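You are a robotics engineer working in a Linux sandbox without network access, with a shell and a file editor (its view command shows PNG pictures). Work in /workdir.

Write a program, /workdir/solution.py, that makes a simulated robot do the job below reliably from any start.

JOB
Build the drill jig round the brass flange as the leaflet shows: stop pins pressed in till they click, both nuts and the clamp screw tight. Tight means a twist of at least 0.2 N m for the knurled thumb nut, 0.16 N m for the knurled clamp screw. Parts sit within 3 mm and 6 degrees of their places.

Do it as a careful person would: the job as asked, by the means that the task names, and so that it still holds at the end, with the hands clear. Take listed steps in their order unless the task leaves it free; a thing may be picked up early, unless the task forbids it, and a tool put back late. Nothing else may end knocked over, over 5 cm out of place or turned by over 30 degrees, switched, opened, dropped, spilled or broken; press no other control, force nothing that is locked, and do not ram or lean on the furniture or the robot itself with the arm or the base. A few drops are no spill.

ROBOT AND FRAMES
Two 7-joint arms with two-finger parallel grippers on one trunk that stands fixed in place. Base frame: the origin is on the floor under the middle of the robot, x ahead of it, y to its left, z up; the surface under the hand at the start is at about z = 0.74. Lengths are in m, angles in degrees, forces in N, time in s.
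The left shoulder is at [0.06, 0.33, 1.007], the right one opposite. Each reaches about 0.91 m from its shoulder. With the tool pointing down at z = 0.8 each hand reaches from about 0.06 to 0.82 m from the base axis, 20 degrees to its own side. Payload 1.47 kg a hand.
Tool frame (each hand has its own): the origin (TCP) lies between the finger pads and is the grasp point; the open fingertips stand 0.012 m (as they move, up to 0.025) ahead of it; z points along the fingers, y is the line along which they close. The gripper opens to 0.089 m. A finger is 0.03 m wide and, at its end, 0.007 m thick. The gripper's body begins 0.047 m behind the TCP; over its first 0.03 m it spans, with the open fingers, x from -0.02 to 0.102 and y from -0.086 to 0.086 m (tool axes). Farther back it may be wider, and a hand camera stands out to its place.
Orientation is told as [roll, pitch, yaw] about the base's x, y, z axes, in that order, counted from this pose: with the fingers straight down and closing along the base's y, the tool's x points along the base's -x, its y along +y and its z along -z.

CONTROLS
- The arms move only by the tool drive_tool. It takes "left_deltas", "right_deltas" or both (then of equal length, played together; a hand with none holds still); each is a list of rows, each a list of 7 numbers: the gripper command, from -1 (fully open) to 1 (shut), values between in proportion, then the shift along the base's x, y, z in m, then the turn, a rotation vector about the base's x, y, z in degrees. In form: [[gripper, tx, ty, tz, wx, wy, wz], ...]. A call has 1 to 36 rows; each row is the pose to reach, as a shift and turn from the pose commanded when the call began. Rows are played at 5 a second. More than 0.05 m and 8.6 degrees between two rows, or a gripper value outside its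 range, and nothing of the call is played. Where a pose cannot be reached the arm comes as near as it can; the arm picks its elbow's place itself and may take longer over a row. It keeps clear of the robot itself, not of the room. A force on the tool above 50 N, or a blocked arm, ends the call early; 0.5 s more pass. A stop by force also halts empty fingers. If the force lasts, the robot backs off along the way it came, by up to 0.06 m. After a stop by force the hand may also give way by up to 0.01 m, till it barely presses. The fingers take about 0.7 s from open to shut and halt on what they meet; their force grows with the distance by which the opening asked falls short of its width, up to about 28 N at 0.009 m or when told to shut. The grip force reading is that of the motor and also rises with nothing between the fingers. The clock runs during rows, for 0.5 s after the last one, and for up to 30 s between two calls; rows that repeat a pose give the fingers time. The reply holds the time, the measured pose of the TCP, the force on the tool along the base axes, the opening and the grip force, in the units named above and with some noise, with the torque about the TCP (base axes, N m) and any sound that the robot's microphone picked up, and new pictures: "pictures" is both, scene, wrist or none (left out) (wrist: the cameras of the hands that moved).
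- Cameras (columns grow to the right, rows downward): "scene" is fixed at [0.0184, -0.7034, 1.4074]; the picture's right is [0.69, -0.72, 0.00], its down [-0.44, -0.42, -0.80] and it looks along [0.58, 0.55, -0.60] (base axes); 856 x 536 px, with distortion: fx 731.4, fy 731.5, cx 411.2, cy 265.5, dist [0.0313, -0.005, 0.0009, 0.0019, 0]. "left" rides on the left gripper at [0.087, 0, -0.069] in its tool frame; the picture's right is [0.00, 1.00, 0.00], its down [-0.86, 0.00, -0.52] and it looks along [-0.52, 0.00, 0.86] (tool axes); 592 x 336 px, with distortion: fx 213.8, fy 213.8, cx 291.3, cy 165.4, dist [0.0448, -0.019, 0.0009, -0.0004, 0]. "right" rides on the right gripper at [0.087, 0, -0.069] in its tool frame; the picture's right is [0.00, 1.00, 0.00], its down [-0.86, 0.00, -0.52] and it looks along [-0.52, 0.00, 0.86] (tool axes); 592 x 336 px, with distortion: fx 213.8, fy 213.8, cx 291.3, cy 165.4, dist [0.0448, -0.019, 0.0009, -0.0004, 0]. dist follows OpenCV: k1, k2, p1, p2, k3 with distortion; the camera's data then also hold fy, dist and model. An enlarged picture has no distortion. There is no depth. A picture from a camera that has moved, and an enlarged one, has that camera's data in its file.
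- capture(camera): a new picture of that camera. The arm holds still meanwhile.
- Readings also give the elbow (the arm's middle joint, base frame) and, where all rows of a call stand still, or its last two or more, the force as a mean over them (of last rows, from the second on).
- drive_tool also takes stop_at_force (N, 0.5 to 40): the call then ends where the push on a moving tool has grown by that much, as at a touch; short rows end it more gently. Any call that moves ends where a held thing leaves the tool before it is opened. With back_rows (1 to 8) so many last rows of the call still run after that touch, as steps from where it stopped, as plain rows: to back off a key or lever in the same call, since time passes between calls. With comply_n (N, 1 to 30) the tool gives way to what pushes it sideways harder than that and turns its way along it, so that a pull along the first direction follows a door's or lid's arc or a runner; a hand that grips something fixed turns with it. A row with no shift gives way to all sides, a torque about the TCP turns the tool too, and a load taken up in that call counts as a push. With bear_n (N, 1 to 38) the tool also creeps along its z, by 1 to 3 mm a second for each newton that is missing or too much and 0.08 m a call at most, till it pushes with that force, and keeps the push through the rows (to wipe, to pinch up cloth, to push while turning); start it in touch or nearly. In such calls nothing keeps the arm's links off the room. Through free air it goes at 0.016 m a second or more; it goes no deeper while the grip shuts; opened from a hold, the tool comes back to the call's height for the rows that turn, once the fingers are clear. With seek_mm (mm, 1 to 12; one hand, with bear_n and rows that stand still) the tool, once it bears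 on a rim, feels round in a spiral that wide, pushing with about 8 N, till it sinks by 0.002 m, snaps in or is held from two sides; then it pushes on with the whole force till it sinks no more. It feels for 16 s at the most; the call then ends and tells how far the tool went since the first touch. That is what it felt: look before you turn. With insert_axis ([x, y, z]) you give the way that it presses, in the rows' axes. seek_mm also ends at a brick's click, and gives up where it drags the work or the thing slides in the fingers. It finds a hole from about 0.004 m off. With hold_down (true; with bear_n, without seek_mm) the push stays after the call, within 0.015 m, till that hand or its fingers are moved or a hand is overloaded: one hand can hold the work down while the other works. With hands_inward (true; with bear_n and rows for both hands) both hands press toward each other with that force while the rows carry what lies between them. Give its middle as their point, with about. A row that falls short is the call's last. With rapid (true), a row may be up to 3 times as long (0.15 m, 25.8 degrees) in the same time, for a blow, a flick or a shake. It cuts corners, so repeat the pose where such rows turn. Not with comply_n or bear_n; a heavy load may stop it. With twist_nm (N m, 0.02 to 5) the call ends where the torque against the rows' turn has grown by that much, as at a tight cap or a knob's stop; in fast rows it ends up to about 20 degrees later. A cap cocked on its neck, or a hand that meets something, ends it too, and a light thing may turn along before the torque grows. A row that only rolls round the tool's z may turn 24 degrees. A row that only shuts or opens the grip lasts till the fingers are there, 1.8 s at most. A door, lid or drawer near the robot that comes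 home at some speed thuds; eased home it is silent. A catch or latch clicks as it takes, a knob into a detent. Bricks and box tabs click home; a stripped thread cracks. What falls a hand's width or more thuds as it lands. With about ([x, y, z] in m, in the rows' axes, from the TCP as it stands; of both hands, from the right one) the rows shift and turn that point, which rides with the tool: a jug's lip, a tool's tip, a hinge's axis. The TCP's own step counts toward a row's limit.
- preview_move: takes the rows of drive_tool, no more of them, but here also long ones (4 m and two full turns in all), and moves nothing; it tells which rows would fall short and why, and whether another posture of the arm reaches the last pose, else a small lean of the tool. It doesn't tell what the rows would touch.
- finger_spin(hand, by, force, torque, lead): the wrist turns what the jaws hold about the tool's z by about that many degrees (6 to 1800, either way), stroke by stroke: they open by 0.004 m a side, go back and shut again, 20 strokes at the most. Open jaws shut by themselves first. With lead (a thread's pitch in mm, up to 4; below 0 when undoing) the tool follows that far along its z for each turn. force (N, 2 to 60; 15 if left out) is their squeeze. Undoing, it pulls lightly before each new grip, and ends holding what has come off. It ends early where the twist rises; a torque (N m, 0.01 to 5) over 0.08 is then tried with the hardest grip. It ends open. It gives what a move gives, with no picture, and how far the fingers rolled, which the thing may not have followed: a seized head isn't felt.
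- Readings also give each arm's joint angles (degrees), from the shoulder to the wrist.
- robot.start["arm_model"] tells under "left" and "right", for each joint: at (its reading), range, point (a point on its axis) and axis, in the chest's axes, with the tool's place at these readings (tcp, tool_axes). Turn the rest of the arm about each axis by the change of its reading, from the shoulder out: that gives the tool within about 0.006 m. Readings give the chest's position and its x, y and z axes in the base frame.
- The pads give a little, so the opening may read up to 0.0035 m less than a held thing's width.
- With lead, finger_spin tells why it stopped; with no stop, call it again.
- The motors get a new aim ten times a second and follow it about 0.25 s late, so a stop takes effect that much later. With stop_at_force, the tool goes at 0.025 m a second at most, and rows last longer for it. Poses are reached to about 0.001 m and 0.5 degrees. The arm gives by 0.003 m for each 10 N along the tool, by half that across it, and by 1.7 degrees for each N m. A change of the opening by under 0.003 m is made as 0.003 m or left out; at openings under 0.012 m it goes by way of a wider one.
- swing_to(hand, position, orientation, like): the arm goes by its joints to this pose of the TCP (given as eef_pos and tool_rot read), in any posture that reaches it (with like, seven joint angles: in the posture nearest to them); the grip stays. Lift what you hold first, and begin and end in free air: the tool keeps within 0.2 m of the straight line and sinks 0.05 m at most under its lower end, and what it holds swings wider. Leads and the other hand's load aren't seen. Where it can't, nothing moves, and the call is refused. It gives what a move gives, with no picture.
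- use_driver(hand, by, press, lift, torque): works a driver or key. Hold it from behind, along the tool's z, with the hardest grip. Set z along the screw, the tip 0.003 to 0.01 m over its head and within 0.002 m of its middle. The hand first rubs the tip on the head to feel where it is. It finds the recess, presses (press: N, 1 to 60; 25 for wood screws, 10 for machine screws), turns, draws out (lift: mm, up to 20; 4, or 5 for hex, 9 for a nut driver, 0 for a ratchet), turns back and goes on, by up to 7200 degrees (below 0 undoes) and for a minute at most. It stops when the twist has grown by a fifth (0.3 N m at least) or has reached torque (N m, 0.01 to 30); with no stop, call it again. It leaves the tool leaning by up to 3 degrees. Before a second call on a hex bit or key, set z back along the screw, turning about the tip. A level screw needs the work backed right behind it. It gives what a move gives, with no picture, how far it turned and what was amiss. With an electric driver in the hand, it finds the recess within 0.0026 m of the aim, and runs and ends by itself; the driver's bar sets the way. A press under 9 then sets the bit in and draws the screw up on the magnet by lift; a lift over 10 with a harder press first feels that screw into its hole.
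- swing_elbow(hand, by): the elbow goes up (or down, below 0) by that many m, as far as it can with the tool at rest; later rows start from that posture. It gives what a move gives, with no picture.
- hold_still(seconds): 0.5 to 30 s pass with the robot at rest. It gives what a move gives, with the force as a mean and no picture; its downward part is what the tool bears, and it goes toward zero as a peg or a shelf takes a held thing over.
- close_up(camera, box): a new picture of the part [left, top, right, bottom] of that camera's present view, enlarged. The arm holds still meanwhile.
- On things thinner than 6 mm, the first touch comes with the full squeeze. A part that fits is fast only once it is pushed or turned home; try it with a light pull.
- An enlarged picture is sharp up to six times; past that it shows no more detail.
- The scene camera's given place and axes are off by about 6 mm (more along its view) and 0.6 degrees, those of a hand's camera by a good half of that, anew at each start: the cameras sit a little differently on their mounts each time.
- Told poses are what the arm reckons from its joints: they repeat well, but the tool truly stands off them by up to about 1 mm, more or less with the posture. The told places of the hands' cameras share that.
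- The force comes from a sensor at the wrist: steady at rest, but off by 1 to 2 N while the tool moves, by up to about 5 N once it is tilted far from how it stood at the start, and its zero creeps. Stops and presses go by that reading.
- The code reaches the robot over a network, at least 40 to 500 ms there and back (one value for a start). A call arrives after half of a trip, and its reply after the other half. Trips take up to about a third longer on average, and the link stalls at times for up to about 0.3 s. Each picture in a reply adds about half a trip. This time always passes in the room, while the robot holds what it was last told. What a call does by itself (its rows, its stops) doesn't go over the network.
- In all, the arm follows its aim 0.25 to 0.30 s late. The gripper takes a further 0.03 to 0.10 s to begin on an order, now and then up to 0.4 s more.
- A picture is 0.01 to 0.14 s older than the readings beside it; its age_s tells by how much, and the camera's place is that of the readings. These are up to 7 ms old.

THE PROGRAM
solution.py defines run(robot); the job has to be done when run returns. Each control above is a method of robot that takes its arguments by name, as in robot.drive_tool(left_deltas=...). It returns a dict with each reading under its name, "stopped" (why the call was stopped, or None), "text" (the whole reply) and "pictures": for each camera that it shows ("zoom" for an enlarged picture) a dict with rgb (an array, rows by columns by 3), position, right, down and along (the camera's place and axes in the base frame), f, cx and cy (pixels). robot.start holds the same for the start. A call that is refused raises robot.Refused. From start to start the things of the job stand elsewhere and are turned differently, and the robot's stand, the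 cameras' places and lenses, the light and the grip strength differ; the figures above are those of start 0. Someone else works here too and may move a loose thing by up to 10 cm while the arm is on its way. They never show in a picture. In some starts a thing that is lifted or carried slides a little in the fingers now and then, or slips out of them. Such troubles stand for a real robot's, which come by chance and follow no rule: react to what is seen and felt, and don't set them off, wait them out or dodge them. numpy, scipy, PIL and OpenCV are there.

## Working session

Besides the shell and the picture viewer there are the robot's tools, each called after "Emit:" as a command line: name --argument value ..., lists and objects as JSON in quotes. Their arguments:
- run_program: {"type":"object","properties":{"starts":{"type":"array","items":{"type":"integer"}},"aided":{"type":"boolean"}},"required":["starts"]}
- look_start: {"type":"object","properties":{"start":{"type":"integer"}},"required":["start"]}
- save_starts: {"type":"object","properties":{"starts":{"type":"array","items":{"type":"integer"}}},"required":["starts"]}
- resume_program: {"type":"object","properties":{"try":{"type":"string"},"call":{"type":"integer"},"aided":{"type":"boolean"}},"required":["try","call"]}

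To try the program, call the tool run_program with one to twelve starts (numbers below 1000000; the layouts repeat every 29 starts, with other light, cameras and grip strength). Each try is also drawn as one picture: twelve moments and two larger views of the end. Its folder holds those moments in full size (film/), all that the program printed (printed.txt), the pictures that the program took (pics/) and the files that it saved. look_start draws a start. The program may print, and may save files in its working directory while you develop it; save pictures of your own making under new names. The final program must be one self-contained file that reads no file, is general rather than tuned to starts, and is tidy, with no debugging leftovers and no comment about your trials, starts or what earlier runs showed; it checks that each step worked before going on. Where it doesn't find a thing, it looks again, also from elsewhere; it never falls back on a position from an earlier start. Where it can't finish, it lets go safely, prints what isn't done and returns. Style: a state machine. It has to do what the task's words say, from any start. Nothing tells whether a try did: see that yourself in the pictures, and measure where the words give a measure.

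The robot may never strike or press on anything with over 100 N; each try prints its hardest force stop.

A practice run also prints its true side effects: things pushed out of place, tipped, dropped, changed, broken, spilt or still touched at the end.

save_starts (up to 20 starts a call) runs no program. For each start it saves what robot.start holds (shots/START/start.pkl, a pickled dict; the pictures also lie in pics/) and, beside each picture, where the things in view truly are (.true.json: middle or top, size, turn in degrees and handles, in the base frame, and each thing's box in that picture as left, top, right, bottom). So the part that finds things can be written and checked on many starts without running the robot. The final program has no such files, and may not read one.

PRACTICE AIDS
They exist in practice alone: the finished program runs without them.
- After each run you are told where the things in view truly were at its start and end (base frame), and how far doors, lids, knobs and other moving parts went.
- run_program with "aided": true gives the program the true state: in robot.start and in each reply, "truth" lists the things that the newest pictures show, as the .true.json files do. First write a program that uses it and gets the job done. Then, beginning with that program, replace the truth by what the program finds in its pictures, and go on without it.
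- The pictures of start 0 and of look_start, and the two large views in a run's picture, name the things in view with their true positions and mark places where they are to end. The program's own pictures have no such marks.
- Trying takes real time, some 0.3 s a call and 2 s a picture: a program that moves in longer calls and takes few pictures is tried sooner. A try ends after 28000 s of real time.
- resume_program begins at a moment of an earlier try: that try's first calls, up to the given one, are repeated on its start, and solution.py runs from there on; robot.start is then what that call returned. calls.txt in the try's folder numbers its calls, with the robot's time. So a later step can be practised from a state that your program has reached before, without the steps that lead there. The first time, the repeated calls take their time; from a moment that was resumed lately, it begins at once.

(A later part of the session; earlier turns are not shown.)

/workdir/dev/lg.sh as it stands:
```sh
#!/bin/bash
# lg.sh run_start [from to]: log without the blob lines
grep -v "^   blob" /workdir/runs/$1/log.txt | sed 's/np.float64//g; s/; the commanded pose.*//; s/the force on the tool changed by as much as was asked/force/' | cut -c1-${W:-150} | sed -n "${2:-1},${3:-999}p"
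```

```bash
cd /workdir && cat src/20_vision.py; ls runs | tail -14; ls runs/025_start99 | head -20; df -h /workdir | tail -1
```

```text
# ---------------------------------------------------------------- measuring things in pictures

COARSE, FINE = (3, 2), (1.5, 1, 0.6, 0.4)
GRADES = 4000.0


class View:
    """An enlarged picture of a hand's camera, which sits a little off the place that is told."""

    def __init__(self, picture, corrections, side, hand):
        self.rgb, self.f = picture['rgb'], float(picture['f'])
        self.centre = np.array([picture['cx'], picture['cy']], float)
        self.size = np.array(self.rgb.shape[1::-1])
        u, _, v = np.linalg.svd(np.column_stack([picture['right'], picture['down'], picture['along']]))
        self.told = pose(picture['position'], u @ v)
        self.corrections, self.side, self.hand = corrections, side, hand
        self.smoothed = cv2.GaussianBlur((GRADES * np.sqrt(np.arange(256) + 4)).astype(np.uint16)[self.rgb], (0, 0), 0.7)

    @property
    def camera(self):
        return self.told @ self.corrections[self.side]

    def project(self, points):
        local = apply(inverse(self.camera), points)
        return local[..., :2] / np.maximum(local[..., 2:], 1e-6) * self.f + self.centre

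    def rays(self, pixels):
        flat = (np.asarray(pixels, float) - self.centre) / self.f
        return np.concatenate([flat, np.ones_like(flat[..., :1])], axis=-1) @ self.camera[:3, :3].T

    def on_level(self, pixels, z):
        eye, rays = self.camera[:3, 3], self.rays(pixels)
        return eye + rays * (z - eye[2]) / np.minimum(rays[..., 2:], -1e-3)

    def scale(self, point):
        """Pixels for each metre at a point."""
        return self.f / max(apply(inverse(self.camera), point)[2], 0.02)

    def holds(self, pixels, margin=0.0):
        return ((pixels >= margin) & (pixels <= self.size - 1 - margin)).all(-1)

    def sees(self, thing):
        return self.holds(self.project(thing.middle), -0.6 * thing.shape.reach * self.scale(thing.middle))

    def unblocked(self, points, blockers):
        eye = self.camera[:3, 3]
        free = np.ones(len(points), bool)
        if len(points):
            rays = points - eye
            line = unit(rays.mean(0))
            width = np.linalg.norm(np.cross(rays, line), axis=1).max()
            for other in blockers:
                if np.linalg.norm(np.cross(other.middle - eye, line)) < other.shape.reach + width:
                    free &= other.entry(eye, rays, -0.3 * MM) > 1
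            if (apply(inverse(self.hand.T), eye + 0.12 * line)[0] < 0.03 + width):
                free &= self.hand.entry(eye, rays, 0.3 * MM) > 1
        return free

    def outline(self, thing, blockers=(), margin=3.0):
        """The edge samples of a thing that should show: their indices, pixels and normals in the picture."""
        index = thing.shape.seen_from(apply(inverse(thing.T), self.camera[:3, 3]))
        points = apply(thing.T, thing.shape.points[index])
        pixels = self.project(points)
        keep = self.holds(pixels, margin)
        keep[keep] = self.unblocked(points[keep], blockers)
        index, points, pixels = index[keep], points[keep], pixels[keep]
        along = self.project(points + 1e-4 * thing.shape.tangents[index] @ thing.T[:3, :3].T) - pixels
        along /= np.maximum(np.linalg.norm(along, axis=1, keepdims=True), 1e-9)
        return index, pixels, along @ np.array([[0.0, 1.0], [-1.0, 0.0]])

    def contrast(self, pixels, normals, reach):
        """The change of colour across lines through the pixels, in half-pixel steps out to a reach."""
        offsets = np.arange(-np.ceil(reach) - 1, np.ceil(reach) + 1.01, 0.5)
        line = pixels[:, None] + offsets[None, :, None] * normals[:, None]
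        along = normals[:, None, ::-1] * [1, -1]
        profile = sum(cv2.remap(self.smoothed, (line + k * along).astype(np.float32), None, cv2.INTER_LINEAR,
                                borderMode=cv2.BORDER_REPLICATE) / GRADES for k in (-2, -1, 0, 1, 2)) / 5
        return offsets[1:-1], np.linalg.norm(profile[:, 2:] - profile[:, :-2], axis=2)


def stitched(tiles):
    """One picture from overlapping enlargements that were taken from the same place."""
    f = tiles[0]['f']
    corners = np.array([[(np.array(corner) - (tile['cx'], tile['cy'])) * f / tile['f']
                         for corner in ((0, 0), np.array(tile['rgb'].shape[1::-1]) - 1)] for tile in tiles])
    low, high = corners[:, 0].min(0), corners[:, 1].max(0)
    size = (high - low).astype(int)
    total = np.zeros((size[1], size[0], 4), np.float32)
    for tile, (first, _) in zip(tiles, corners):
        rows, columns = (np.minimum(np.arange(n), np.arange(n)[::-1]) + 0.01 for n in tile['rgb'].shape[:2])
        weights = np.minimum.outer(rows, columns)[..., None].astype(np.float32)
        weighted = np.dstack([tile['rgb'] * weights, weights])
        warp = np.column_stack([np.eye(2) * f / tile['f'], first - low])
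        total += cv2.warpAffine(weighted, warp, size, borderMode=cv2.BORDER_REPLICATE)
    return dict(tiles[0], rgb=(total[..., :3] / total[..., 3:]).round().astype(np.uint8), cx=-low[0], cy=-low[1])


class Matches:
    """The edges of a picture that lie nearest to the expected edges of a thing, within a reach in metres."""

    def __init__(self, view, thing, reach, blockers=()):
        self.view, self.scale = view, view.scale(thing.middle)
        self.reach = max(2.0, reach * self.scale)
        index, pixels, self.normals = view.outline(thing, blockers)
        self.points, self.count = thing.shape.points[index], len(index)
        self.targets, self.strength = pixels, np.zeros(self.count)
        if self.count:
            offsets, change = view.contrast(pixels, self.normals, self.reach)
            inner = change[:, 1:-1]
            peaks = (inner >= change[:, :-2]) & (inner >= change[:, 2:]) & (inner > 0.12)
            rating = peaks * np.minimum(inner, 1.2) * np.exp(-0.5 * (offsets[1:-1] / (0.6 * self.reach)) ** 2)
            best, rows = rating.argmax(1) + 1, np.arange(self.count)
            a, b, c = (change[rows, best + k] for k in (-1, 0, 1))
            shift = offsets[best] + np.clip(0.25 * (a - c) / np.minimum(a - 2 * b + c, -1e-6), -0.5, 0.5)
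            self.targets = pixels + shift[:, None] * self.normals
            self.strength = np.minimum(b / 0.6, 1.0) * (rating.max(1) > 0)

    def errors(self, T):
        """For a pose: the errors in pixels, their weights, the points, and each error's slope by its point."""
        camera, points = self.view.camera, apply(T, self.points)
        local = apply(inverse(camera), points)
        flat = local[:, :2] / local[:, 2:]
        errors = ((flat * self.view.f + self.view.centre - self.targets) * self.normals).sum(1)
        slopes = np.column_stack([self.normals, -(self.normals * flat).sum(1)]) * self.view.f / local[:, 2:]
        spread = max(0.5, 0.12 * MM * self.scale, self.reach / 5)
        weights = self.strength / (spread ** 2 + errors ** 2) * min(1.0, 60 / max(self.count, 1))
        return errors, weights, points, slopes @ camera[:3, :3].T


def leeway(shifts, turns, axes=np.eye(3)):
    """How firmly a pose is believed, from its spread along three axes in mm and about them in degrees."""
    spread = np.concatenate([np.broadcast_to(shifts, 3) * MM, np.radians(np.broadcast_to(turns, 3))])
    both = np.kron(np.eye(2), axes)
    return both @ np.diag(spread ** -2.0) @ both.T


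def departure(T, expected, shape):
    return np.concatenate([apply(T, shape.middle) - apply(expected, shape.middle),
                           cv2.Rodrigues(T[:3, :3] @ expected[:3, :3].T)[0].ravel()])


def fit(thing, views, reaches, belief, blockers=(), expected=None):
    """The thing moved so that its edges lie on those of the views; the reaches are in mm, coarse to fine."""
    expected = thing.T if expected is None else expected
    views = [view for view in views if view.sees(thing)]
    for reach in reaches:
        matches = [Matches(view, thing, reach * MM, blockers) for view in views]
        for _ in range(3):
            normal, pull = belief.copy(), belief @ departure(thing.T, expected, thing.shape)
            if thing.shape.round:
                normal[3:, 3:] += 1e6 * np.outer(thing.axis, thing.axis)
            for match in matches:
                errors, weights, points, slopes = match.errors(thing.T)
                rows = np.hstack([slopes, np.cross(points - thing.middle, slopes)])
                normal += rows.T @ (rows * weights[:, None])
                pull += rows.T @ (errors * weights)
            thing = thing.at(nudged(thing.T, -np.linalg.solve(normal, pull), thing.middle))
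    thing.score = support(thing, views, blockers)
    return thing


def best_fit(thing, views, belief, guesses, wider, blockers=()):
    """The thing fitted where it is expected or, if the views don't bear that out well, from other guessed poses."""
    def merit(other):
        moved = np.linalg.norm(other.middle - thing.middle) / MM + turn_between(other.T, thing.T) / 2
        return other.score - (0.04 + 0.008 * moved) * (other is not seen)

    seen = fit(thing, views, COARSE + FINE, belief, blockers)
    if seen.score > 0.65:
        return seen
    tried = sorted((fit(thing.at(T), views, (3, 2, 1), wider, blockers) for T in guesses), key=merit)
    return max([seen, *(fit(other, views, FINE, belief, blockers) for other in tried[-4:])], key=merit)


def support(thing, views, blockers=()):
    """The share of a thing's visible edges that the views bear out."""
    found = total = 0.0
    for view in views:
        match = Matches(view, thing, 0.6 * MM, blockers)
        errors = match.errors(thing.T)[0]
        found += (match.strength * np.exp(-0.5 * (errors / max(0.8, 0.25 * MM * match.scale)) ** 2)).sum()
        total += match.count
    return found / (total + 10)


def calibrate(base, views, reaches, settle_base):
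    """Corrects the mount of the camera that took the views of the base, which stands flat on the table."""
    corrections, side = views[0].corrections, views[0].side
    firmness = leeway((20, 20, 0.3), (0.05, 0.05, 5)) if settle_base else leeway(1e-3, 1e-3)
    belief = np.zeros((12, 12))
    belief[:6, :6], belief[6:, 6:] = firmness, leeway((2.5, 2.5, 5), 0.4)
    expected = base.T
    for reach in reaches:
        matches = [Matches(view, base, reach * MM) for view in views]
        for _ in range(3):
            mount = corrections[side]
            normal = belief.copy()
            pull = belief @ np.concatenate([departure(base.T, expected, base.shape), mount[:3, 3], rotvec(mount[:3, :3])])
            for match in matches:
                errors, weights, points, slopes = match.errors(base.T)
                camera = match.view.camera
                local, own = apply(inverse(camera), points), slopes @ camera[:3, :3]
                rows = np.hstack([slopes, np.cross(points - base.middle, slopes), -own, -np.cross(local, own)])
                weighted = rows.T * weights
                # The arm stands a little off its told place in each view, which is allowed for here.
                stray = weighted @ slopes @ np.linalg.inv(weighted[:3] @ slopes + np.eye(3) / (0.3 * MM) ** 2)
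                weighted = weighted - stray @ weighted[:3]
                normal += weighted @ rows
                pull += weighted @ errors
            step = -np.linalg.solve(normal, pull)
            base = base.at(nudged(base.T, step[:6], base.middle))
            corrections[side] = mount @ nudged(np.eye(4), step[6:], np.zeros(3))
    base.score = support(base, views)
    return base
024_start83
024_start84
025_start100
025_start102
025_start107
025_start111
025_start112
025_start113
025_start88
025_start89
025_start91
025_start93
025_start97
025_start99
calls.txt
film.png
log.txt
moves.txt
o000.jpg
o001.jpg
o002.jpg
o003.jpg
o004.jpg
o005.jpg
o006.jpg
o007.jpg
o008.jpg
o009.jpg
o010.jpg
o011.jpg
o012.jpg
o013.jpg
o014.jpg
o015.jpg
/dev/vda        252G  9.4G   72G  12% /
```

```bash
cd /workdir && W=170 dev/lg.sh 025_start99 1 75
```

```text
prepare 0 t=0 r=0 rest bar 1
survey 2 t=7 r=9 rest bar 1
calibrate 46 t=39 r=58 rest bar 1
   calibrated right [-0.9, 1.9, -4.2, -0.0, 0.1, -0.1] [0.88, 0.81, 0.84, 0.85] o000
   calibrated left [-3.2, 1.6, -5.0, 0.3, -0.2, 0.3] [0.29, 0.58] o001
rest bar 1: the views of the base do not agree
recover 68 t=75 r=106 rest bar 1
choose 70 t=78 r=109 rest bar 1
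survey 70 t=78 r=109 rest bar 1
calibrate 116 t=117 r=179 rest bar 1
   calibrated right [-0.7, 1.7, -4.0, -0.1, 0.0, -0.2] [0.87, 0.82, 0.84, 0.84] o002
   calibrated left [-2.7, 1.9, -3.9, 0.4, -0.2, -0.0] [0.32, 0.53] o003
rest bar 1: the views of the base do not agree
recover 139 t=159 r=245 rest bar 1
choose 141 t=162 r=249 rest bar 1
survey 141 t=162 r=249 rest bar 1
calibrate 185 t=194 r=311 rest bar 1
   calibrated right [-0.9, 1.9, -4.2, -0.0, 0.1, -0.2] [0.88, 0.82, 0.84, 0.85] o004
rest bar 1: the left hand was stopped: out of reach
recover 202 t=221 r=348 rest bar 1
choose 204 t=223 r=350 rest bar 1
survey 204 t=223 r=350 rest bar 1
   elbow 1.08 0.18 
calibrate 250 t=258 r=407 rest bar 1
   calibrated right [-0.5, 1.8, -4.3, -0.1, -0.0, -0.2] [0.88, 0.82, 0.84, 0.84] o005
rest bar 1: the left hand was stopped: out of reach
recover 268 t=290 r=447 rest bar 1
choose 270 t=292 r=449 rest bar 1
survey 270 t=292 r=449 rest bar 1
calibrate 315 t=328 r=505 rest bar 1
   calibrated right [-0.9, 2.2, -4.2, -0.0, 0.1, -0.2] [0.88, 0.83, 0.84, 0.84] o006
rest bar 1: the left hand was stopped: out of reach
recover 332 t=354 r=538 rest bar 1
choose 334 t=356 r=540 rest bar 1
survey 334 t=356 r=540 rest bar 1
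calibrate 379 t=389 r=596 rest bar 1
   calibrated right [-0.7, 2.0, -4.3, -0.0, 0.0, -0.2] [0.88, 0.83, 0.85, 0.84] o007
   elbow 1.07 0.20 
rest bar 1: the left hand was stopped: out of reach
recover 398 t=423 r=641 rest bar 1
choose 400 t=425 r=643 rest bar 1
survey 400 t=425 r=643 rest bar 1
calibrate 445 t=462 r=706 rest bar 1
   calibrated right [-0.8, 1.8, -4.3, -0.1, 0.0, -0.1] [0.88, 0.82, 0.84, 0.85] o008
rest bar 1: the left hand was stopped: out of reach
recover 462 t=488 r=742 rest bar 1
choose 464 t=490 r=744 rest bar 1
survey 464 t=490 r=744 rest bar 1
calibrate 509 t=524 r=807 rest bar 1
   calibrated right [-0.5, 2.0, -4.2, -0.1, -0.0, -0.1] [0.88, 0.82, 0.85, 0.84] o009
rest bar 1: the left hand was stopped: out of reach
recover 527 t=557 r=851 rest bar 1
choose 529 t=559 r=854 rest bar 1
survey 529 t=559 r=854 rest bar 1
   swing round left 
calibrate 578 t=600 r=918 rest bar 1
   calibrated right [-0.9, 1.9, -4.3, -0.0, 0.1, -0.2] [0.87, 0.82, 0.83, 0.84] o010
   calibrated left [-4.1, -1.7, -8.4, 0.4, -0.1, 0.2] [0.8, 0.8] o011
take_stock 600 t=635 r=960 rest bar 1
   found [('plate', [0.745, -0.233, 0.761], 0, 0.64), ('spigot', [0.675, -0.345, 0.755], 0, 0.84), ('nut', [0.608, -0.403, 0.774], 0, 0.79), ('bush', [0.687, -0.239, 0.75
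choose 600 t=635 r=994 rest bar 1
   direct right 0.20 [0.5458, -0.0327, 0.7657] 0 tilt 0 10.0mm 
fetch 600 t=635 r=994 rest bar 1
   part True [-0.7, -0.5, 0.2, -0.4, -0.8, -0.1] 0.82 o012
   stereo [0.0, -0.3, 0.4, -0.4, 0.2, -0.2] 0.81 
bring 610 t=680 r=1042 rest bar 1
   load bar [-0.0, -0.1, 0.4, -0.3, -0.1, 0.1] 0.80 o013
   base [0.2, 0.2, 0.1, -0.0, 0.0, -0.0] 0.84 
   load bar [0.2, -0.1, -0.3, -0.1, -0.0, -0.0] 0.82 o014
   base [0.2, -0.3, 0.0, -0.0, 0.0, 0.1] 0.82 
insert 617 t=689 r=1062 rest bar 1
   down 0.6mm [0.0, 0.2, 0.8] [0.0, 0.3, 0.6]mm 
   push 5 1.6mm [-0.1, 0.8, 4.1] [-0.2, 0.8, 0.5]mm 
check 622 t=697 r=1078 rest bar 1
   seated [0.52, -0.88, 1.42] 0.74 False o015
```

```bash
cd /workdir && for r in "58,70" "128,140" "196,204" "262,270" "590,600"; do sed -n ${r}p runs/025_start99/moves.txt | cut -c1-420; echo; done
```

```text
58 close_up right
59 preview_move right 19 {}  ['every row is in reach']
60 drive_tool right 20 {} [0.3196, -0.4498, 0.9803] [-0.1, 0.1, 165.1] [-0.1, -0.1, 0.1] [0.01, -0.03, 0.01] 0.0888 [-153.8, 51.4, 140.8, 145.9, -30.0, 79.6, 20.0] t=59.2 []
61 preview_move left 24 {}  ['every row is in reach']
62 drive_tool left 21 {} [0.4747, -0.0805, 0.9367] [0.0, 0.0, 11.6] [0.1, 0.3, 0.4] [-0.05, 0.02, -0.01] 0.0888 [30.0, 24.2, 18.0, 91.2, -8.0, 65.8, -118.6] t=64.2 []
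63 drive_tool left 4 {} [0.4996, -0.1349, 0.9299] [0.0, 0.2, -11.7] [0.2, 0.4, 0.3] [-0.06, 0.03, 0.01] 0.0888 [32.5, 37.8, 21.2, 72.1, -13.3, 72.6, -138.0] t=65.7 []
64 close_up left
65 preview_move left 36 {}  ['every row is in reach']
66 drive_tool left 21 {} [0.4998, -0.1349, 0.9305] [0.2, 0.0, 151.8] [0.3, 0.2, 0.3] [-0.04, 0.05, 0.02] 0.0888 [51.4, 36.2, -7.3, 72.7, 4.8, 71.4, 15.8] t=70.9 []
67 drive_tool left 16 {} [0.4998, -0.135, 0.93] [0.1, 0.0, -91.7] [0.0, 0.4, 0.1] [-0.06, 0.0, -0.01] 0.0888 [63.5, 38.3, -25.4, 72.5, 16.1, 72.6, 126.4] t=74.8 []
68 close_up left
69 drive_tool left 1 {} [0.4997, -0.135, 0.93] [0.1, 0.0, -91.8] [0.0, 0.3, 0.0] [-0.07, 0.0, 0.0] 0.0888 [63.5, 38.3, -25.4, 72.5, 16.1, 72.5, 126.4] t=76.6 []
70 drive_tool left 6 {} [0.4998, -0.1346, 0.9801] [0.2, 0.0, -91.8] [-0.1, 0.3, -0.2] [-0.05, -0.02, -0.01] 0.0888 [62.2, 37.5, -25.4, 65.3, 15.3, 80.2, 127.2] t=78.4 []

128 drive_tool right 12 {} [0.5952, -0.2336, 0.8852] [0.1, -0.1, -50.0] [0.0, -0.5, -0.1] [0.04, -0.01, 0.0] 0.0888 [-51.4, 60.6, 86.6, 102.2, -61.7, 81.0, -82.4] t=137.3 []
129 close_up right
130 preview_move right 19 {}  ['every row is in reach']
131 drive_tool right 20 {} [0.3197, -0.4497, 0.9797] [-0.1, -0.2, 165.1] [0.3, 0.0, 0.0] [-0.01, 0.04, 0.0] 0.0888 [-140.3, 60.6, 133.9, 144.3, -38.8, 87.5, 29.7] t=143.4 []
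132 preview_move left 24 {}  ['every row is in reach']
133 drive_tool left 21 {} [0.4757, -0.0799, 0.9361] [0.3, 0.1, 11.7] [0.1, 0.1, 0.4] [-0.03, 0.02, 0.0] 0.0888 [25.9, 25.2, 23.0, 90.7, -10.5, 66.5, -117.0] t=148.4 []
134 drive_tool left 4 {} [0.5003, -0.1339, 0.9295] [0.1, 0.2, -11.5] [0.1, 0.3, 0.2] [-0.04, 0.01, 0.0] 0.0888 [29.5, 38.6, 25.8, 72.1, -16.5, 73.1, -136.4] t=149.9 []
135 close_up left
136 preview_move left 36 {}  ['every row is in reach']
137 drive_tool left 21 {} [0.5006, -0.1336, 0.9297] [-0.1, -0.2, 151.9] [-0.1, 0.3, 0.1] [-0.05, 0.0, 0.0] 0.0888 [46.8, 36.2, -0.5, 72.4, 0.3, 71.7, 18.2] t=155.2 []
138 drive_tool left 16 {} [0.501, -0.1343, 0.9301] [-0.1, -0.1, -91.5] [-0.1, 0.3, 0.5] [-0.05, -0.01, 0.0] 0.0888 [60.7, 37.8, -21.4, 72.3, 13.8, 72.3, 127.7] t=159.0 []
139 close_up left
140 drive_tool left 1 {} [0.501, -0.1341, 0.9301] [-0.1, -0.1, -91.5] [0.0, 0.1, 0.4] [-0.03, 0.0, 0.0] 0.0888 [60.7, 37.7, -21.4, 72.4, 13.7, 72.3, 127.6] t=160.7 []

196 drive_tool right 11 {} [0.5958, -0.2367, 0.8851] [0.1, 0.2, -50.3] [0.0, -0.3, 0.0] [0.04, -0.02, 0.0] 0.0888 [-51.5, 70.0, 93.3, 101.2, -69.7, 89.1, -79.6] t=208.3 []
197 close_up right
198 preview_move right 19 {}  ['every row is in reach']
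199 drive_tool right 20 {} [0.3194, -0.45, 0.9799] [-0.2, 0.2, 165.1] [-0.2, -0.2, 0.0] [0.01, -0.05, 0.01] 0.0888 [-132.9, 68.3, 131.6, 143.7, -44.1, 93.6, 35.7] t=214.4 []
200 preview_move left 24 {}  ['every row is in reach']
201 drive_tool left 21 {} [0.4749, -0.0806, 0.9361] [0.0, -0.2, 11.7] [-0.1, -0.1, 0.5] [0.01, -0.01, -0.01] 0.0888 [172.2, -54.9, -98.0, 87.7, -54.6, 84.8, -92.7] t=219.7 []
202 drive_tool left 4 {} [0.4821, -0.0952, 0.9347] [-0.1, -0.2, 5.3] [0.0, 0.0, 0.3] [0.01, 0.0, 0.0] 0.0888 [175.3, -65.3, -89.8, 82.5, -65.7, 93.1, -96.1] t=220.8 ['left hand out of reach, approached as far as the arm can: row 1 (row 1: joint 1 at its end (1 is at the shoulder); short by 0.004 m and 2.0 degrees)']
203 drive_tool left 1 {} [0.482, -0.0951, 0.9348] [-0.1, -0.2, 5.3] [-0.1, -0.1, 0.4] [0.02, -0.02, 0.0] 0.0888 [175.3, -65.2, -89.9, 82.5, -65.6, 93.1, -96.1] t=221.6 []
204 drive_tool left 5 {} [0.4834, -0.0929, 0.9476] [-0.1, -0.2, 5.8] [0.0, -0.3, 0.3] [0.04, 0.01, 0.0] 0.0888 [175.5, -64.3, -89.3, 81.3, -64.8, 94.3, -96.3] t=222.7 ['left hand out of reach, approached as far as the arm can: row 2 (row 2: joint 1 at its end (1 is at the shoulder); short by 0.008 m and 0.0 degrees)']

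262 drive_tool right 12 {} [0.5953, -0.2321, 0.8854] [0.1, -0.1, -49.8] [0.0, -0.2, 0.1] [0.03, -0.01, 0.01] 0.0888 [-128.9, -25.8, 133.6, 106.0, 21.9, 57.4, -134.7] t=278.3 []
263 close_up right
264 preview_move right 19 {}  ['every row is in reach']
265 drive_tool right 20 {} [0.3198, -0.4496, 0.9798] [-0.1, 0.0, 165.0] [0.0, -0.1, 0.0] [0.01, -0.01, 0.01] 0.0888 [-152.8, 51.7, 140.2, 145.8, -30.5, 80.0, 20.7] t=284.3 []
266 preview_move left 24 {}  ['every row is in reach']
267 drive_tool left 21 {} [0.476, -0.0793, 0.9355] [0.2, 0.1, 11.9] [-0.1, -0.3, 0.1] [0.05, -0.01, -0.02] 0.0888 [171.8, -64.0, -89.3, 86.5, -64.0, 92.4, -89.2] t=289.4 []
268 drive_tool left 4 {} [0.4838, -0.0932, 0.9346] [0.2, 0.1, 5.9] [-0.2, 0.0, 0.1] [0.01, -0.03, -0.02] 0.0888 [175.6, -64.9, -90.5, 81.8, -65.0, 93.3, -96.2] t=290.3 ['left hand out of reach, approached as far as the arm can: row 1 (row 1: joint 1 at its end (1 is at the shoulder); short by 0.004 m and 1.0 degrees)']
269 drive_tool left 1 {} [0.4833, -0.0933, 0.9347] [0.2, 0.1, 5.9] [-0.3, -0.3, 0.1] [0.05, -0.03, -0.01] 0.0888 [175.5, -64.9, -90.4, 82.0, -65.0, 93.2, -96.1] t=291.1 []
270 drive_tool left 5 {} [0.4837, -0.0932, 0.9405] [0.1, 0.0, 5.9] [-0.3, -0.3, 0.1] [0.05, -0.04, -0.01] 0.0888 [175.6, -63.0, -91.7, 81.6, -63.1, 92.4, -96.7] t=292.0 ['left hand out of reach, approached as far as the arm can: row 1 (row 1: joint 1 at its end (1 is at the shoulder); short by 0.004 m and 0.0 degrees)']

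590 close_up right
591 preview_move right 19 {}  ['every row is in reach']
592 drive_tool right 20 {} [0.3198, -0.4495, 0.9802] [0.1, 0.2, 164.9] [0.0, -0.2, -0.3] [0.02, -0.01, 0.01] 0.0888 [-133.2, 67.6, 131.8, 143.7, -43.9, 93.3, 35.7] t=619.9 []
593 preview_move left 24 {}  ['every row is in reach']
594 drive_tool left 21 {} [0.4765, -0.0792, 0.9367] [0.3, 0.2, 11.6] [-0.3, -0.1, 0.3] [0.0, -0.06, 0.0] 0.0888 [68.1, 26.3, -29.4, 90.4, 13.6, 67.2, -132.5] t=624.9 []
595 drive_tool left 4 {} [0.5013, -0.1329, 0.9304] [0.0, 0.2, -11.3] [-0.4, -0.3, 0.0] [0.02, -0.06, 0.0] 0.0888 [62.7, 38.3, -24.7, 72.3, 15.8, 72.9, -153.2] t=626.5 []
596 close_up left
597 preview_move left 35 {}  ['every row is in reach']
598 drive_tool left 21 {} [0.5013, -0.1331, 0.9304] [0.0, 0.0, 156.4] [-0.3, -0.5, 0.1] [0.06, -0.05, 0.01] 0.0888 [77.9, 46.6, -51.8, 71.2, 35.7, 78.2, 4.9] t=631.7 []
599 drive_tool left 15 {} [0.5016, -0.1341, 0.9304] [-0.1, -0.1, -91.5] [-0.5, -0.4, 0.1] [0.04, -0.07, 0.0] 0.0888 [83.5, 55.3, -67.9, 69.4, 50.0, 85.0, 111.4] t=635.4 []
600 close_up left
```

```bash
cd /workdir && for s in 88 89 91 93 97 100 102 107 111 112 113; do echo $s; grep "calibrated" runs/025_start$s/log.txt; done; for s in runs/024_*; do echo $s;  grep "calibrated" $s/log.txt; done
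```

```text
88
   calibrated right [1.0, 0.3, -2.0, -0.3, 0.3, -0.2] [0.74, 0.77, 0.7, 0.8] o000
   calibrated left [-1.8, -0.2, -0.7, 0.4, -0.1, 0.0] [0.72, 0.72] o001
89
   calibrated right [1.8, -3.3, 2.8, 0.0, 0.2, -0.0] [0.85, 0.77, 0.78, 0.86] o000
   calibrated left [-1.1, -0.2, -8.3, 0.4, 0.0, 0.4] [0.79, 0.79] o001
91
   calibrated right [-2.3, 2.5, 2.4, 0.1, -0.0, -0.0] [0.82, 0.86, 0.81, 0.86] o000
   calibrated left [2.9, -0.1, 0.6, -0.2, 0.0, 0.2] [0.72, 0.77] o001
93
   calibrated right [3.0, -0.9, -1.4, -0.1, 0.3, 0.2] [0.67, 0.76, 0.71, 0.72] o000
   calibrated left [2.7, 1.3, -4.8, 0.2, 0.0, 0.1] [0.76, 0.77] o001
97
   calibrated right [0.9, 2.2, -4.5, -0.2, 0.3, 0.3] [0.85, 0.78, 0.85, 0.81] o000
   calibrated left [1.0, 3.4, -0.1, -0.1, 0.0, 0.1] [0.83, 0.79] o001
100
   calibrated right [-0.8, -0.5, -1.8, 0.2, -0.1, 0.1] [0.73, 0.83, 0.79, 0.79] o000
   calibrated left [-1.9, 0.7, -8.5, 0.2, 0.0, 0.1] [0.72, 0.74] o001
102
   calibrated right [0.5, -1.7, -2.4, 0.0, 0.2, -0.2] [0.87, 0.83, 0.85, 0.83] o000
   calibrated left [2.3, 1.3, -7.5, 0.1, -0.2, 0.3] [0.82, 0.8] o001
107
   calibrated right [-2.1, 2.4, 0.8, -0.1, -0.0, 0.1] [0.81, 0.72, 0.79, 0.78] o000
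   calibrated left [-2.5, 3.8, -0.0, -0.2, 0.1, -0.1] [0.8, 0.78] o001
111
   calibrated right [2.3, 0.1, 3.9, 0.1, 0.2, -0.4] [0.86, 0.79, 0.83, 0.85] o000
   calibrated left [2.8, 2.6, -1.4, -0.2, -0.1, 0.0] [0.76, 0.71] o001
112
   calibrated right [0.5, 0.2, 3.2, -0.0, 0.1, 0.1] [0.78, 0.71, 0.76, 0.79] o000
   calibrated left [4.1, -0.7, 2.2, 0.0, 0.1, -0.1] [0.75, 0.75] o001
113
   calibrated right [-1.2, 1.3, 2.9, -0.1, 0.3, -0.2] [0.82, 0.72, 0.79, 0.8] o000
   calibrated left [2.8, 2.6, 4.7, 0.2, 0.0, 0.6] [0.75, 0.81] o001
runs/024_start59
   calibrated right [0.8, -1.8, -2.2, -0.1, 0.1, -0.1] [0.8, 0.83, 0.79, 0.84] o000
   calibrated left [3.7, 0.6, -0.9, 0.5, -0.3, -0.1] [0.73, 0.73] o001
runs/024_start64
   calibrated right [-0.9, 2.3, -1.5, 0.0, -0.0, -0.1] [0.82, 0.88, 0.83, 0.81] o000
   calibrated left [-1.4, -1.0, 5.9, 0.2, -0.1, -0.3] [0.74, 0.71] o001
runs/024_start68
   calibrated right [1.5, -2.1, 5.9, 0.0, -0.3, 0.0] [0.85, 0.77, 0.82, 0.81] o000
   calibrated left [0.4, -1.7, -1.1, 0.5, 0.0, -0.2] [0.8, 0.78] o001
runs/024_start70
   calibrated right [-2.7, 0.7, -5.4, -0.2, 0.0, -0.4] [0.87, 0.81, 0.87, 0.83] o000
   calibrated left [5.3, 3.7, -3.3, 0.4, 0.1, -0.2] [0.78, 0.77] o001
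runs/024_start73
   calibrated right [-0.8, -0.3, -5.1, 0.1, -0.1, -0.3] [0.88, 0.83, 0.87, 0.84] o000
   calibrated left [-0.3, 2.4, -3.0, 0.1, -0.1, -0.1] [0.77, 0.77] o001
runs/024_start77
   calibrated right [0.5, 0.6, -0.3, -0.0, -0.0, 0.3] [0.74, 0.82, 0.76, 0.82] o000
   calibrated left [1.7, 2.3, 5.7, 0.2, -0.1, 0.3] [0.82, 0.73] o001
runs/024_start78
   calibrated right [0.7, 1.8, 8.2, 0.4, -0.3, 0.1] [0.83, 0.77, 0.81, 0.76] o000
   calibrated left [2.2, 4.9, 1.8, 0.1, 0.1, 0.0] [0.79, 0.78] o001
runs/024_start82
   calibrated right [-0.2, 4.4, -2.9, -0.1, -0.1, 0.0] [0.78, 0.7, 0.77, 0.79] o000
   calibrated left [1.0, 0.7, -0.2, -0.1, -0.2, 0.6] [0.81, 0.78] o001
runs/024_start83
   calibrated right [1.7, 0.4, -1.8, 0.2, -0.2, -0.0] [0.79, 0.71, 0.76, 0.82] o000
   calibrated left [4.2, -0.7, -0.4, 0.2, 0.2, -0.0] [0.81, 0.77] o001
runs/024_start84
   calibrated right [2.3, -1.1, 4.1, 0.2, -0.0, 0.2] [0.77, 0.67, 0.74, 0.8] o000
   calibrated left [0.3, 1.6, 2.5, -0.1, -0.4, 0.1] [0.77, 0.82] o001
```

```bash
cd /workdir && grep -c "swing round" runs/025_*/log.txt; grep -c "elbow" runs/025_*/log.txt; grep -c "out of reach" runs/025_*/moves.txt; cat > tmp/j1.py <<'E'
import re,sys,glob,numpy as np
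for f in sorted(glob.glob('/workdir/runs/025_*/moves.txt')):
    out=[]
    for l in open(f):
        m=re.findall(r'\[([-\d., e]+)\]',l)
        if ' drive_tool ' in l and len(m)>=5:
            p=np.array(eval(m[0]));j=np.array(eval(m[4]))
            if len(j)==7 and max(abs(j[0]),abs(j[2]),abs(j[4]))>155 and p[2]<0.95: out.append((l.split()[0],l.split()[2][0],p.round(2).tolist(),j[:3].round().tolist()))
    print(f[-20:],len(out),out[:3],out[-2:])
E
python tmp/j1.py; sed -n 150,200p runs/025_start99/moves.txt | grep " left " | grep drive | cut -c1-200; python -c "
import pickle
s=pickle.load(open('/workdir/shots/0/start.pkl','rb'));print(s['arm_model']['left']['range'])"
```

```text
runs/025_start100/log.txt:0
runs/025_start102/log.txt:0
runs/025_start107/log.txt:1
runs/025_start111/log.txt:0
runs/025_start112/log.txt:0
runs/025_start113/log.txt:0
runs/025_start88/log.txt:0
runs/025_start89/log.txt:0
runs/025_start91/log.txt:0
runs/025_start93/log.txt:0
runs/025_start97/log.txt:0
runs/025_start99/log.txt:1
runs/025_start100/log.txt:0
runs/025_start102/log.txt:0
runs/025_start107/log.txt:0
runs/025_start111/log.txt:0
runs/025_start112/log.txt:0
runs/025_start113/log.txt:1
runs/025_start88/log.txt:0
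runs/025_start89/log.txt:0
runs/025_start91/log.txt:1
runs/025_start93/log.txt:1
runs/025_start97/log.txt:0
runs/025_start99/log.txt:2
runs/025_start100/moves.txt:0
runs/025_start102/moves.txt:0
runs/025_start107/moves.txt:0
runs/025_start111/moves.txt:0
runs/025_start112/moves.txt:0
runs/025_start113/moves.txt:0
runs/025_start88/moves.txt:0
runs/025_start89/moves.txt:0
runs/025_start91/moves.txt:0
runs/025_start93/moves.txt:0
runs/025_start97/moves.txt:0
runs/025_start99/moves.txt:12
5_start100/moves.txt 0 [] []
5_start102/moves.txt 5 [('851', 'r', [0.6, -0.18, 0.85], [157.0, -31.0, -135.0]), ('852', 'r', [0.59, -0.18, 0.85], [157.0, -31.0, -135.0]), ('853', 'r', [0.59, -0.18, 0.85], [156.0, -31.0, -135.0])] [('854', 'r', [0.59, -0.18, 0.85], [156.0, -31.0, -135.0]), ('856', 'r', [0.59, -0.18, 0.85], [156.0, -31.0, -135.0])]
5_start107/moves.txt 8 [('367', 'r', [0.58, -0.16, 0.81], [155.0, -36.0, -132.0]), ('370', 'r', [0.58, -0.16, 0.81], [155.0, -36.0, -132.0]), ('371', 'r', [0.58, -0.16, 0.8], [156.0, -37.0, -132.0])] [('375', 'r', [0.58, -0.16, 0.8], [155.0, -37.0, -132.0]), ('376', 'r', [0.58, -0.16, 0.8], [155.0, -37.0, -132.0])]
5_start111/moves.txt 0 [] []
5_start112/moves.txt 5 [('141', 'l', [0.63, 0.06, 0.83], [168.0, -56.0, -122.0]), ('143', 'l', [0.63, 0.06, 0.81], [168.0, -57.0, -125.0]), ('144', 'l', [0.63, 0.06, 0.77], [169.0, -60.0, -126.0])] [('146', 'l', [0.63, 0.06, 0.77], [169.0, -60.0, -127.0]), ('147', 'l', [0.63, 0.06, 0.79], [168.0, -58.0, -125.0])]
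5_start113/moves.txt 16 [('299', 'l', [0.72, 0.09, 0.83], [176.0, -77.0, -105.0]), ('301', 'l', [0.72, 0.08, 0.81], [175.0, -78.0, -105.0]), ('302', 'l', [0.72, 0.09, 0.77], [174.0, -82.0, -107.0])] [('814', 'l', [0.42, -0.03, 0.77], [166.0, -52.0, -114.0]), ('815', 'l', [0.42, -0.03, 0.8], [164.0, -50.0, -110.0])]
25_start88/moves.txt 7 [('677', 'r', [0.39, -0.03, 0.81], [162.0, -24.0, -121.0]), ('679', 'r', [0.39, -0.03, 0.8], [162.0, -26.0, -120.0]), ('680', 'r', [0.39, -0.03, 0.77], [162.0, -35.0, -122.0])] [('734', 'r', [0.39, -0.04, 0.77], [159.0, -31.0, -119.0]), ('735', 'r', [0.39, -0.04, 0.77], [159.0, -31.0, -119.0])]
25_start89/moves.txt 5 [('193', 'l', [0.57, -0.0, 0.83], [167.0, -58.0, -114.0]), ('195', 'l', [0.57, -0.0, 0.81], [167.0, -59.0, -115.0]), ('196', 'l', [0.57, -0.0, 0.77], [168.0, -62.0, -118.0])] [('198', 'l', [0.57, -0.0, 0.77], [168.0, -62.0, -118.0]), ('199', 'l', [0.57, -0.0, 0.79], [168.0, -60.0, -116.0])]
25_start91/moves.txt 5 [('108', 'l', [0.64, 0.12, 0.83], [160.0, -52.0, -124.0]), ('110', 'l', [0.64, 0.12, 0.81], [162.0, -54.0, -125.0]), ('111', 'l', [0.64, 0.12, 0.77], [163.0, -57.0, -128.0])] [('113', 'l', [0.64, 0.12, 0.77], [163.0, -57.0, -128.0]), ('114', 'l', [0.63, 0.12, 0.79], [162.0, -55.0, -127.0])]
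25_start93/moves.txt 0 [] []
25_start97/moves.txt 0 [] []
25_start99/moves.txt 29 [('201', 'l', [0.47, -0.08, 0.94], [172.0, -55.0, -98.0]), ('202', 'l', [0.48, -0.1, 0.93], [175.0, -65.0, -90.0]), ('203', 'l', [0.48, -0.1, 0.93], [175.0, -65.0, -90.0])] [('1196', 'l', [0.42, -0.04, 0.77], [171.0, -46.0, -120.0]), ('1197', 'l', [0.42, -0.04, 0.79], [169.0, -44.0, -116.0])]
155 drive_tool left 10 {} [0.4806, -0.1596, 1.05] [-0.1, -0.1, -99.4] [-0.2, 0.0, 0.3] [0.0, -0.03, 0.0] 0.0888 [61.5, 44.6, -29.8, 42.0, 20.7, 97.0, 122.5] t=173.0 []
161 drive_tool left 13 {} [0.2998, 0.2996, 0.9806] [0.1, 0.1, 175.0] [-0.1, 0.0, 0.3] [0.01, -0.01, -0.01] 0.0888 [61.8, -65.1, -37.4, 150.8, -33.5, 89.0, 39.6] t=178.1 []
[[-175.0, 175.0], [-116.0, 118.0], [-175.0, 175.0], [-3.0, 181.0], [-175.0, 175.0], [-95.0, 178.0], [-175.0, 175.0]]
```

```bash
cd /workdir && W=260 dev/lg.sh 025_start100 | grep -n "" | sed -n '/flange$/,$p' | tail -n +1 | head -120
```

```text
142:choose 348 t=440 r=1066 flange
143:   direct right 0.10 [0.5838, -0.0134, 0.7661] 0 tilt 0 0.08 
144:fetch 348 t=440 r=1066 flange
145:   part True [-0.5, -0.2, -0.1, 0.1, -0.2, 0.2] 0.73 o031
146:   stereo [0.1, 0.2, 0.2, 0.1, -0.1, -0.1] 0.70 
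147:bring 356 t=448 r=1079 flange
148:   load flange [0.1, -0.2, 0.1, -0.1, -0.1, 0.1] 0.77 o032
149:   base [0.4, 0.0, 0.3, 0.0, -0.0, -0.1] 0.70 
150:   load flange [0.2, 0.2, 0.2, 0.2, -0.1, -0.0] 0.75 o033
151:   base [-0.2, 0.2, 0.2, 0.0, -0.0, -0.0] 0.75 
152:insert 363 t=455 r=1093 flange
153:   down 0.4mm [-0.3, 0.2, 0.8] [0.1, 0.1, 0.4]mm 
154:check 366 t=460 r=1106 flange
155:   seated [0.26, 0.25, 0.29] 0.81 False o034
156:accept 369 t=463 r=1111 flange
157:choose 369 t=463 r=1111 clamp pad
158:   relay left 9.20 [0.8401, 0.1156, 0.747] 0 tilt 45 32.0mm 
159:fetch 369 t=463 r=1114 clamp pad
160:   part True [0.7, 1.0, 0.0, -0.0, 0.0, 0.0] 9.3mm o035
161:clamp pad: the pad is not where it was
162:recover 374 t=474 r=1126 clamp pad
163:choose 376 t=477 r=1129 clamp pad
164:survey 376 t=477 r=1129 clamp pad
165:   bases [(0.7074578475033836), (0.6820557844800824)] 
166:take_stock 433 t=518 r=1195 clamp pad
167:   found [('plate', [0.778, -0.139, 0.761], 0, 0.65), ('nut', [0.666, -0.329, 0.773], 0, 0.74), ('nut', [0.671, -0.389, 0.773], 0, 0.74), ('pillar', [0.692, -0.006, 0.778], 0, 0.71), ('washer', [0.614, -0.394, 0.774], 0, 0.7), ('bush', [0.423, -0.289, 0.754], 
168:choose 433 t=518 r=1223 clamp pad
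169:clamp pad: no pad is to be had
170:recover 433 t=518 r=1225 clamp pad
171:choose 433 t=518 r=1225 clamp pad
172:survey 433 t=518 r=1225 clamp pad
173:   bases [(0.4956216186665184), (0.48964167046027945)] 
174:take_stock 492 t=594 r=1334 clamp pad
175:   found [('plate', [0.778, -0.139, 0.761], 0, 0.5), ('nut', [0.668, -0.33, 0.773], 0, 0.74), ('nut', [0.672, -0.39, 0.773], 0, 0.74), ('washer', [0.615, -0.395, 0.774], 0, 0.73), ('bush', [0.721, -0.455, 0.754], 0, 0.72), ('pillar', [0.703, -0.065, 0.757], 12
176:choose 492 t=594 r=1335 clamp pad
177:clamp pad: no pad is to be had
178:recover 492 t=594 r=1337 clamp pad
179:choose 492 t=594 r=1337 clamp pad
180:survey 492 t=594 r=1337 clamp pad
181:   bases [(0.7331633404804382), (0.720427592515561)] 
182:take_stock 552 t=647 r=1436 clamp pad
183:   found [('plate', [0.778, -0.14, 0.761], 0, 0.63), ('nut', [0.667, -0.33, 0.773], 0, 0.77), ('washer', [0.614, -0.394, 0.774], 0, 0.75), ('nut', [0.671, -0.39, 0.773], 0, 0.75), ('bush', [0.423, -0.29, 0.754], 0, 0.7), ('bush', [0.424, -0.227, 0.754], 0, 0.6
184:choose 552 t=647 r=1446 clamp pad
185:clamp pad: no pad is to be had
186:recover 552 t=647 r=1448 clamp pad
187:choose 552 t=647 r=1448 clamp pad
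188:survey 552 t=647 r=1448 clamp pad
189:   bases [(0.3939477784400775), (0.39134850332957943)] 
190:take_stock 611 t=705 r=1562 clamp pad
191:   found [('plate', [0.778, -0.139, 0.761], 0, 0.5), ('nut', [0.668, -0.33, 0.773], 0, 0.74), ('pillar', [0.703, -0.065, 0.756], 120, 0.72), ('washer', [0.615, -0.395, 0.774], 0, 0.72), ('bush', [0.721, -0.456, 0.754], 0, 0.72), ('washer', [0.61, -0.335, 0.774
192:choose 611 t=705 r=1564 clamp pad
193:clamp pad: no pad is to be had
194:recover 611 t=705 r=1565 clamp pad
195:choose 611 t=705 r=1565 clamp pad
196:survey 611 t=705 r=1565 clamp pad
197:   bases [(0.7276946617194725), (0.7103701521146932)] 
198:take_stock 671 t=759 r=1667 clamp pad
199:   found [('plate', [0.778, -0.14, 0.761], 0, 0.66), ('nut', [0.667, -0.33, 0.773], 0, 0.78), ('nut', [0.671, -0.39, 0.773], 0, 0.75), ('pillar', [0.693, -0.007, 0.778], 0, 0.73), ('washer', [0.614, -0.394, 0.774], 0, 0.7), ('bush', [0.423, -0.29, 0.754], 0, 0
200:choose 671 t=759 r=1675 clamp pad
201:clamp pad: no pad is to be had
202:recover 671 t=759 r=1678 clamp pad
203:choose 671 t=759 r=1678 clamp pad
204:survey 671 t=759 r=1678 clamp pad
205:   bases [(0.3942027364256312), (0.3506067553027222)] 
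206:take_stock 730 t=816 r=1776 clamp pad
207:   found [('plate', [0.778, -0.139, 0.761], 0, 0.53), ('nut', [0.667, -0.33, 0.773], 0, 0.76), ('washer', [0.615, -0.395, 0.774], 0, 0.74), ('bush', [0.721, -0.456, 0.754], 0, 0.73), ('pillar', [0.703, -0.065, 0.756], 120, 0.72), ('bush', [0.722, -0.254, 0.754
208:choose 730 t=816 r=1779 clamp pad
209:clamp pad: no pad is to be had
210:recover 730 t=816 r=1781 clamp pad
211:choose 730 t=816 r=1781 clamp pad
212:survey 730 t=816 r=1781 clamp pad
213:   bases [(0.7243678833552115), (0.7367474112618886)] 
214:take_stock 790 t=870 r=1875 clamp pad
215:   found [('plate', [0.778, -0.14, 0.761], 0, 0.65), ('nut', [0.666, -0.33, 0.773], 0, 0.76), ('washer', [0.614, -0.394, 0.774], 0, 0.75), ('nut', [0.671, -0.39, 0.773], 0, 0.75), ('bush', [0.424, -0.227, 0.754], 0, 0.7), ('bush', [0.72, -0.455, 0.754], 0, 0.6
216:GUARD
217:end 790 cpu 193 real 1892 mem 329
```

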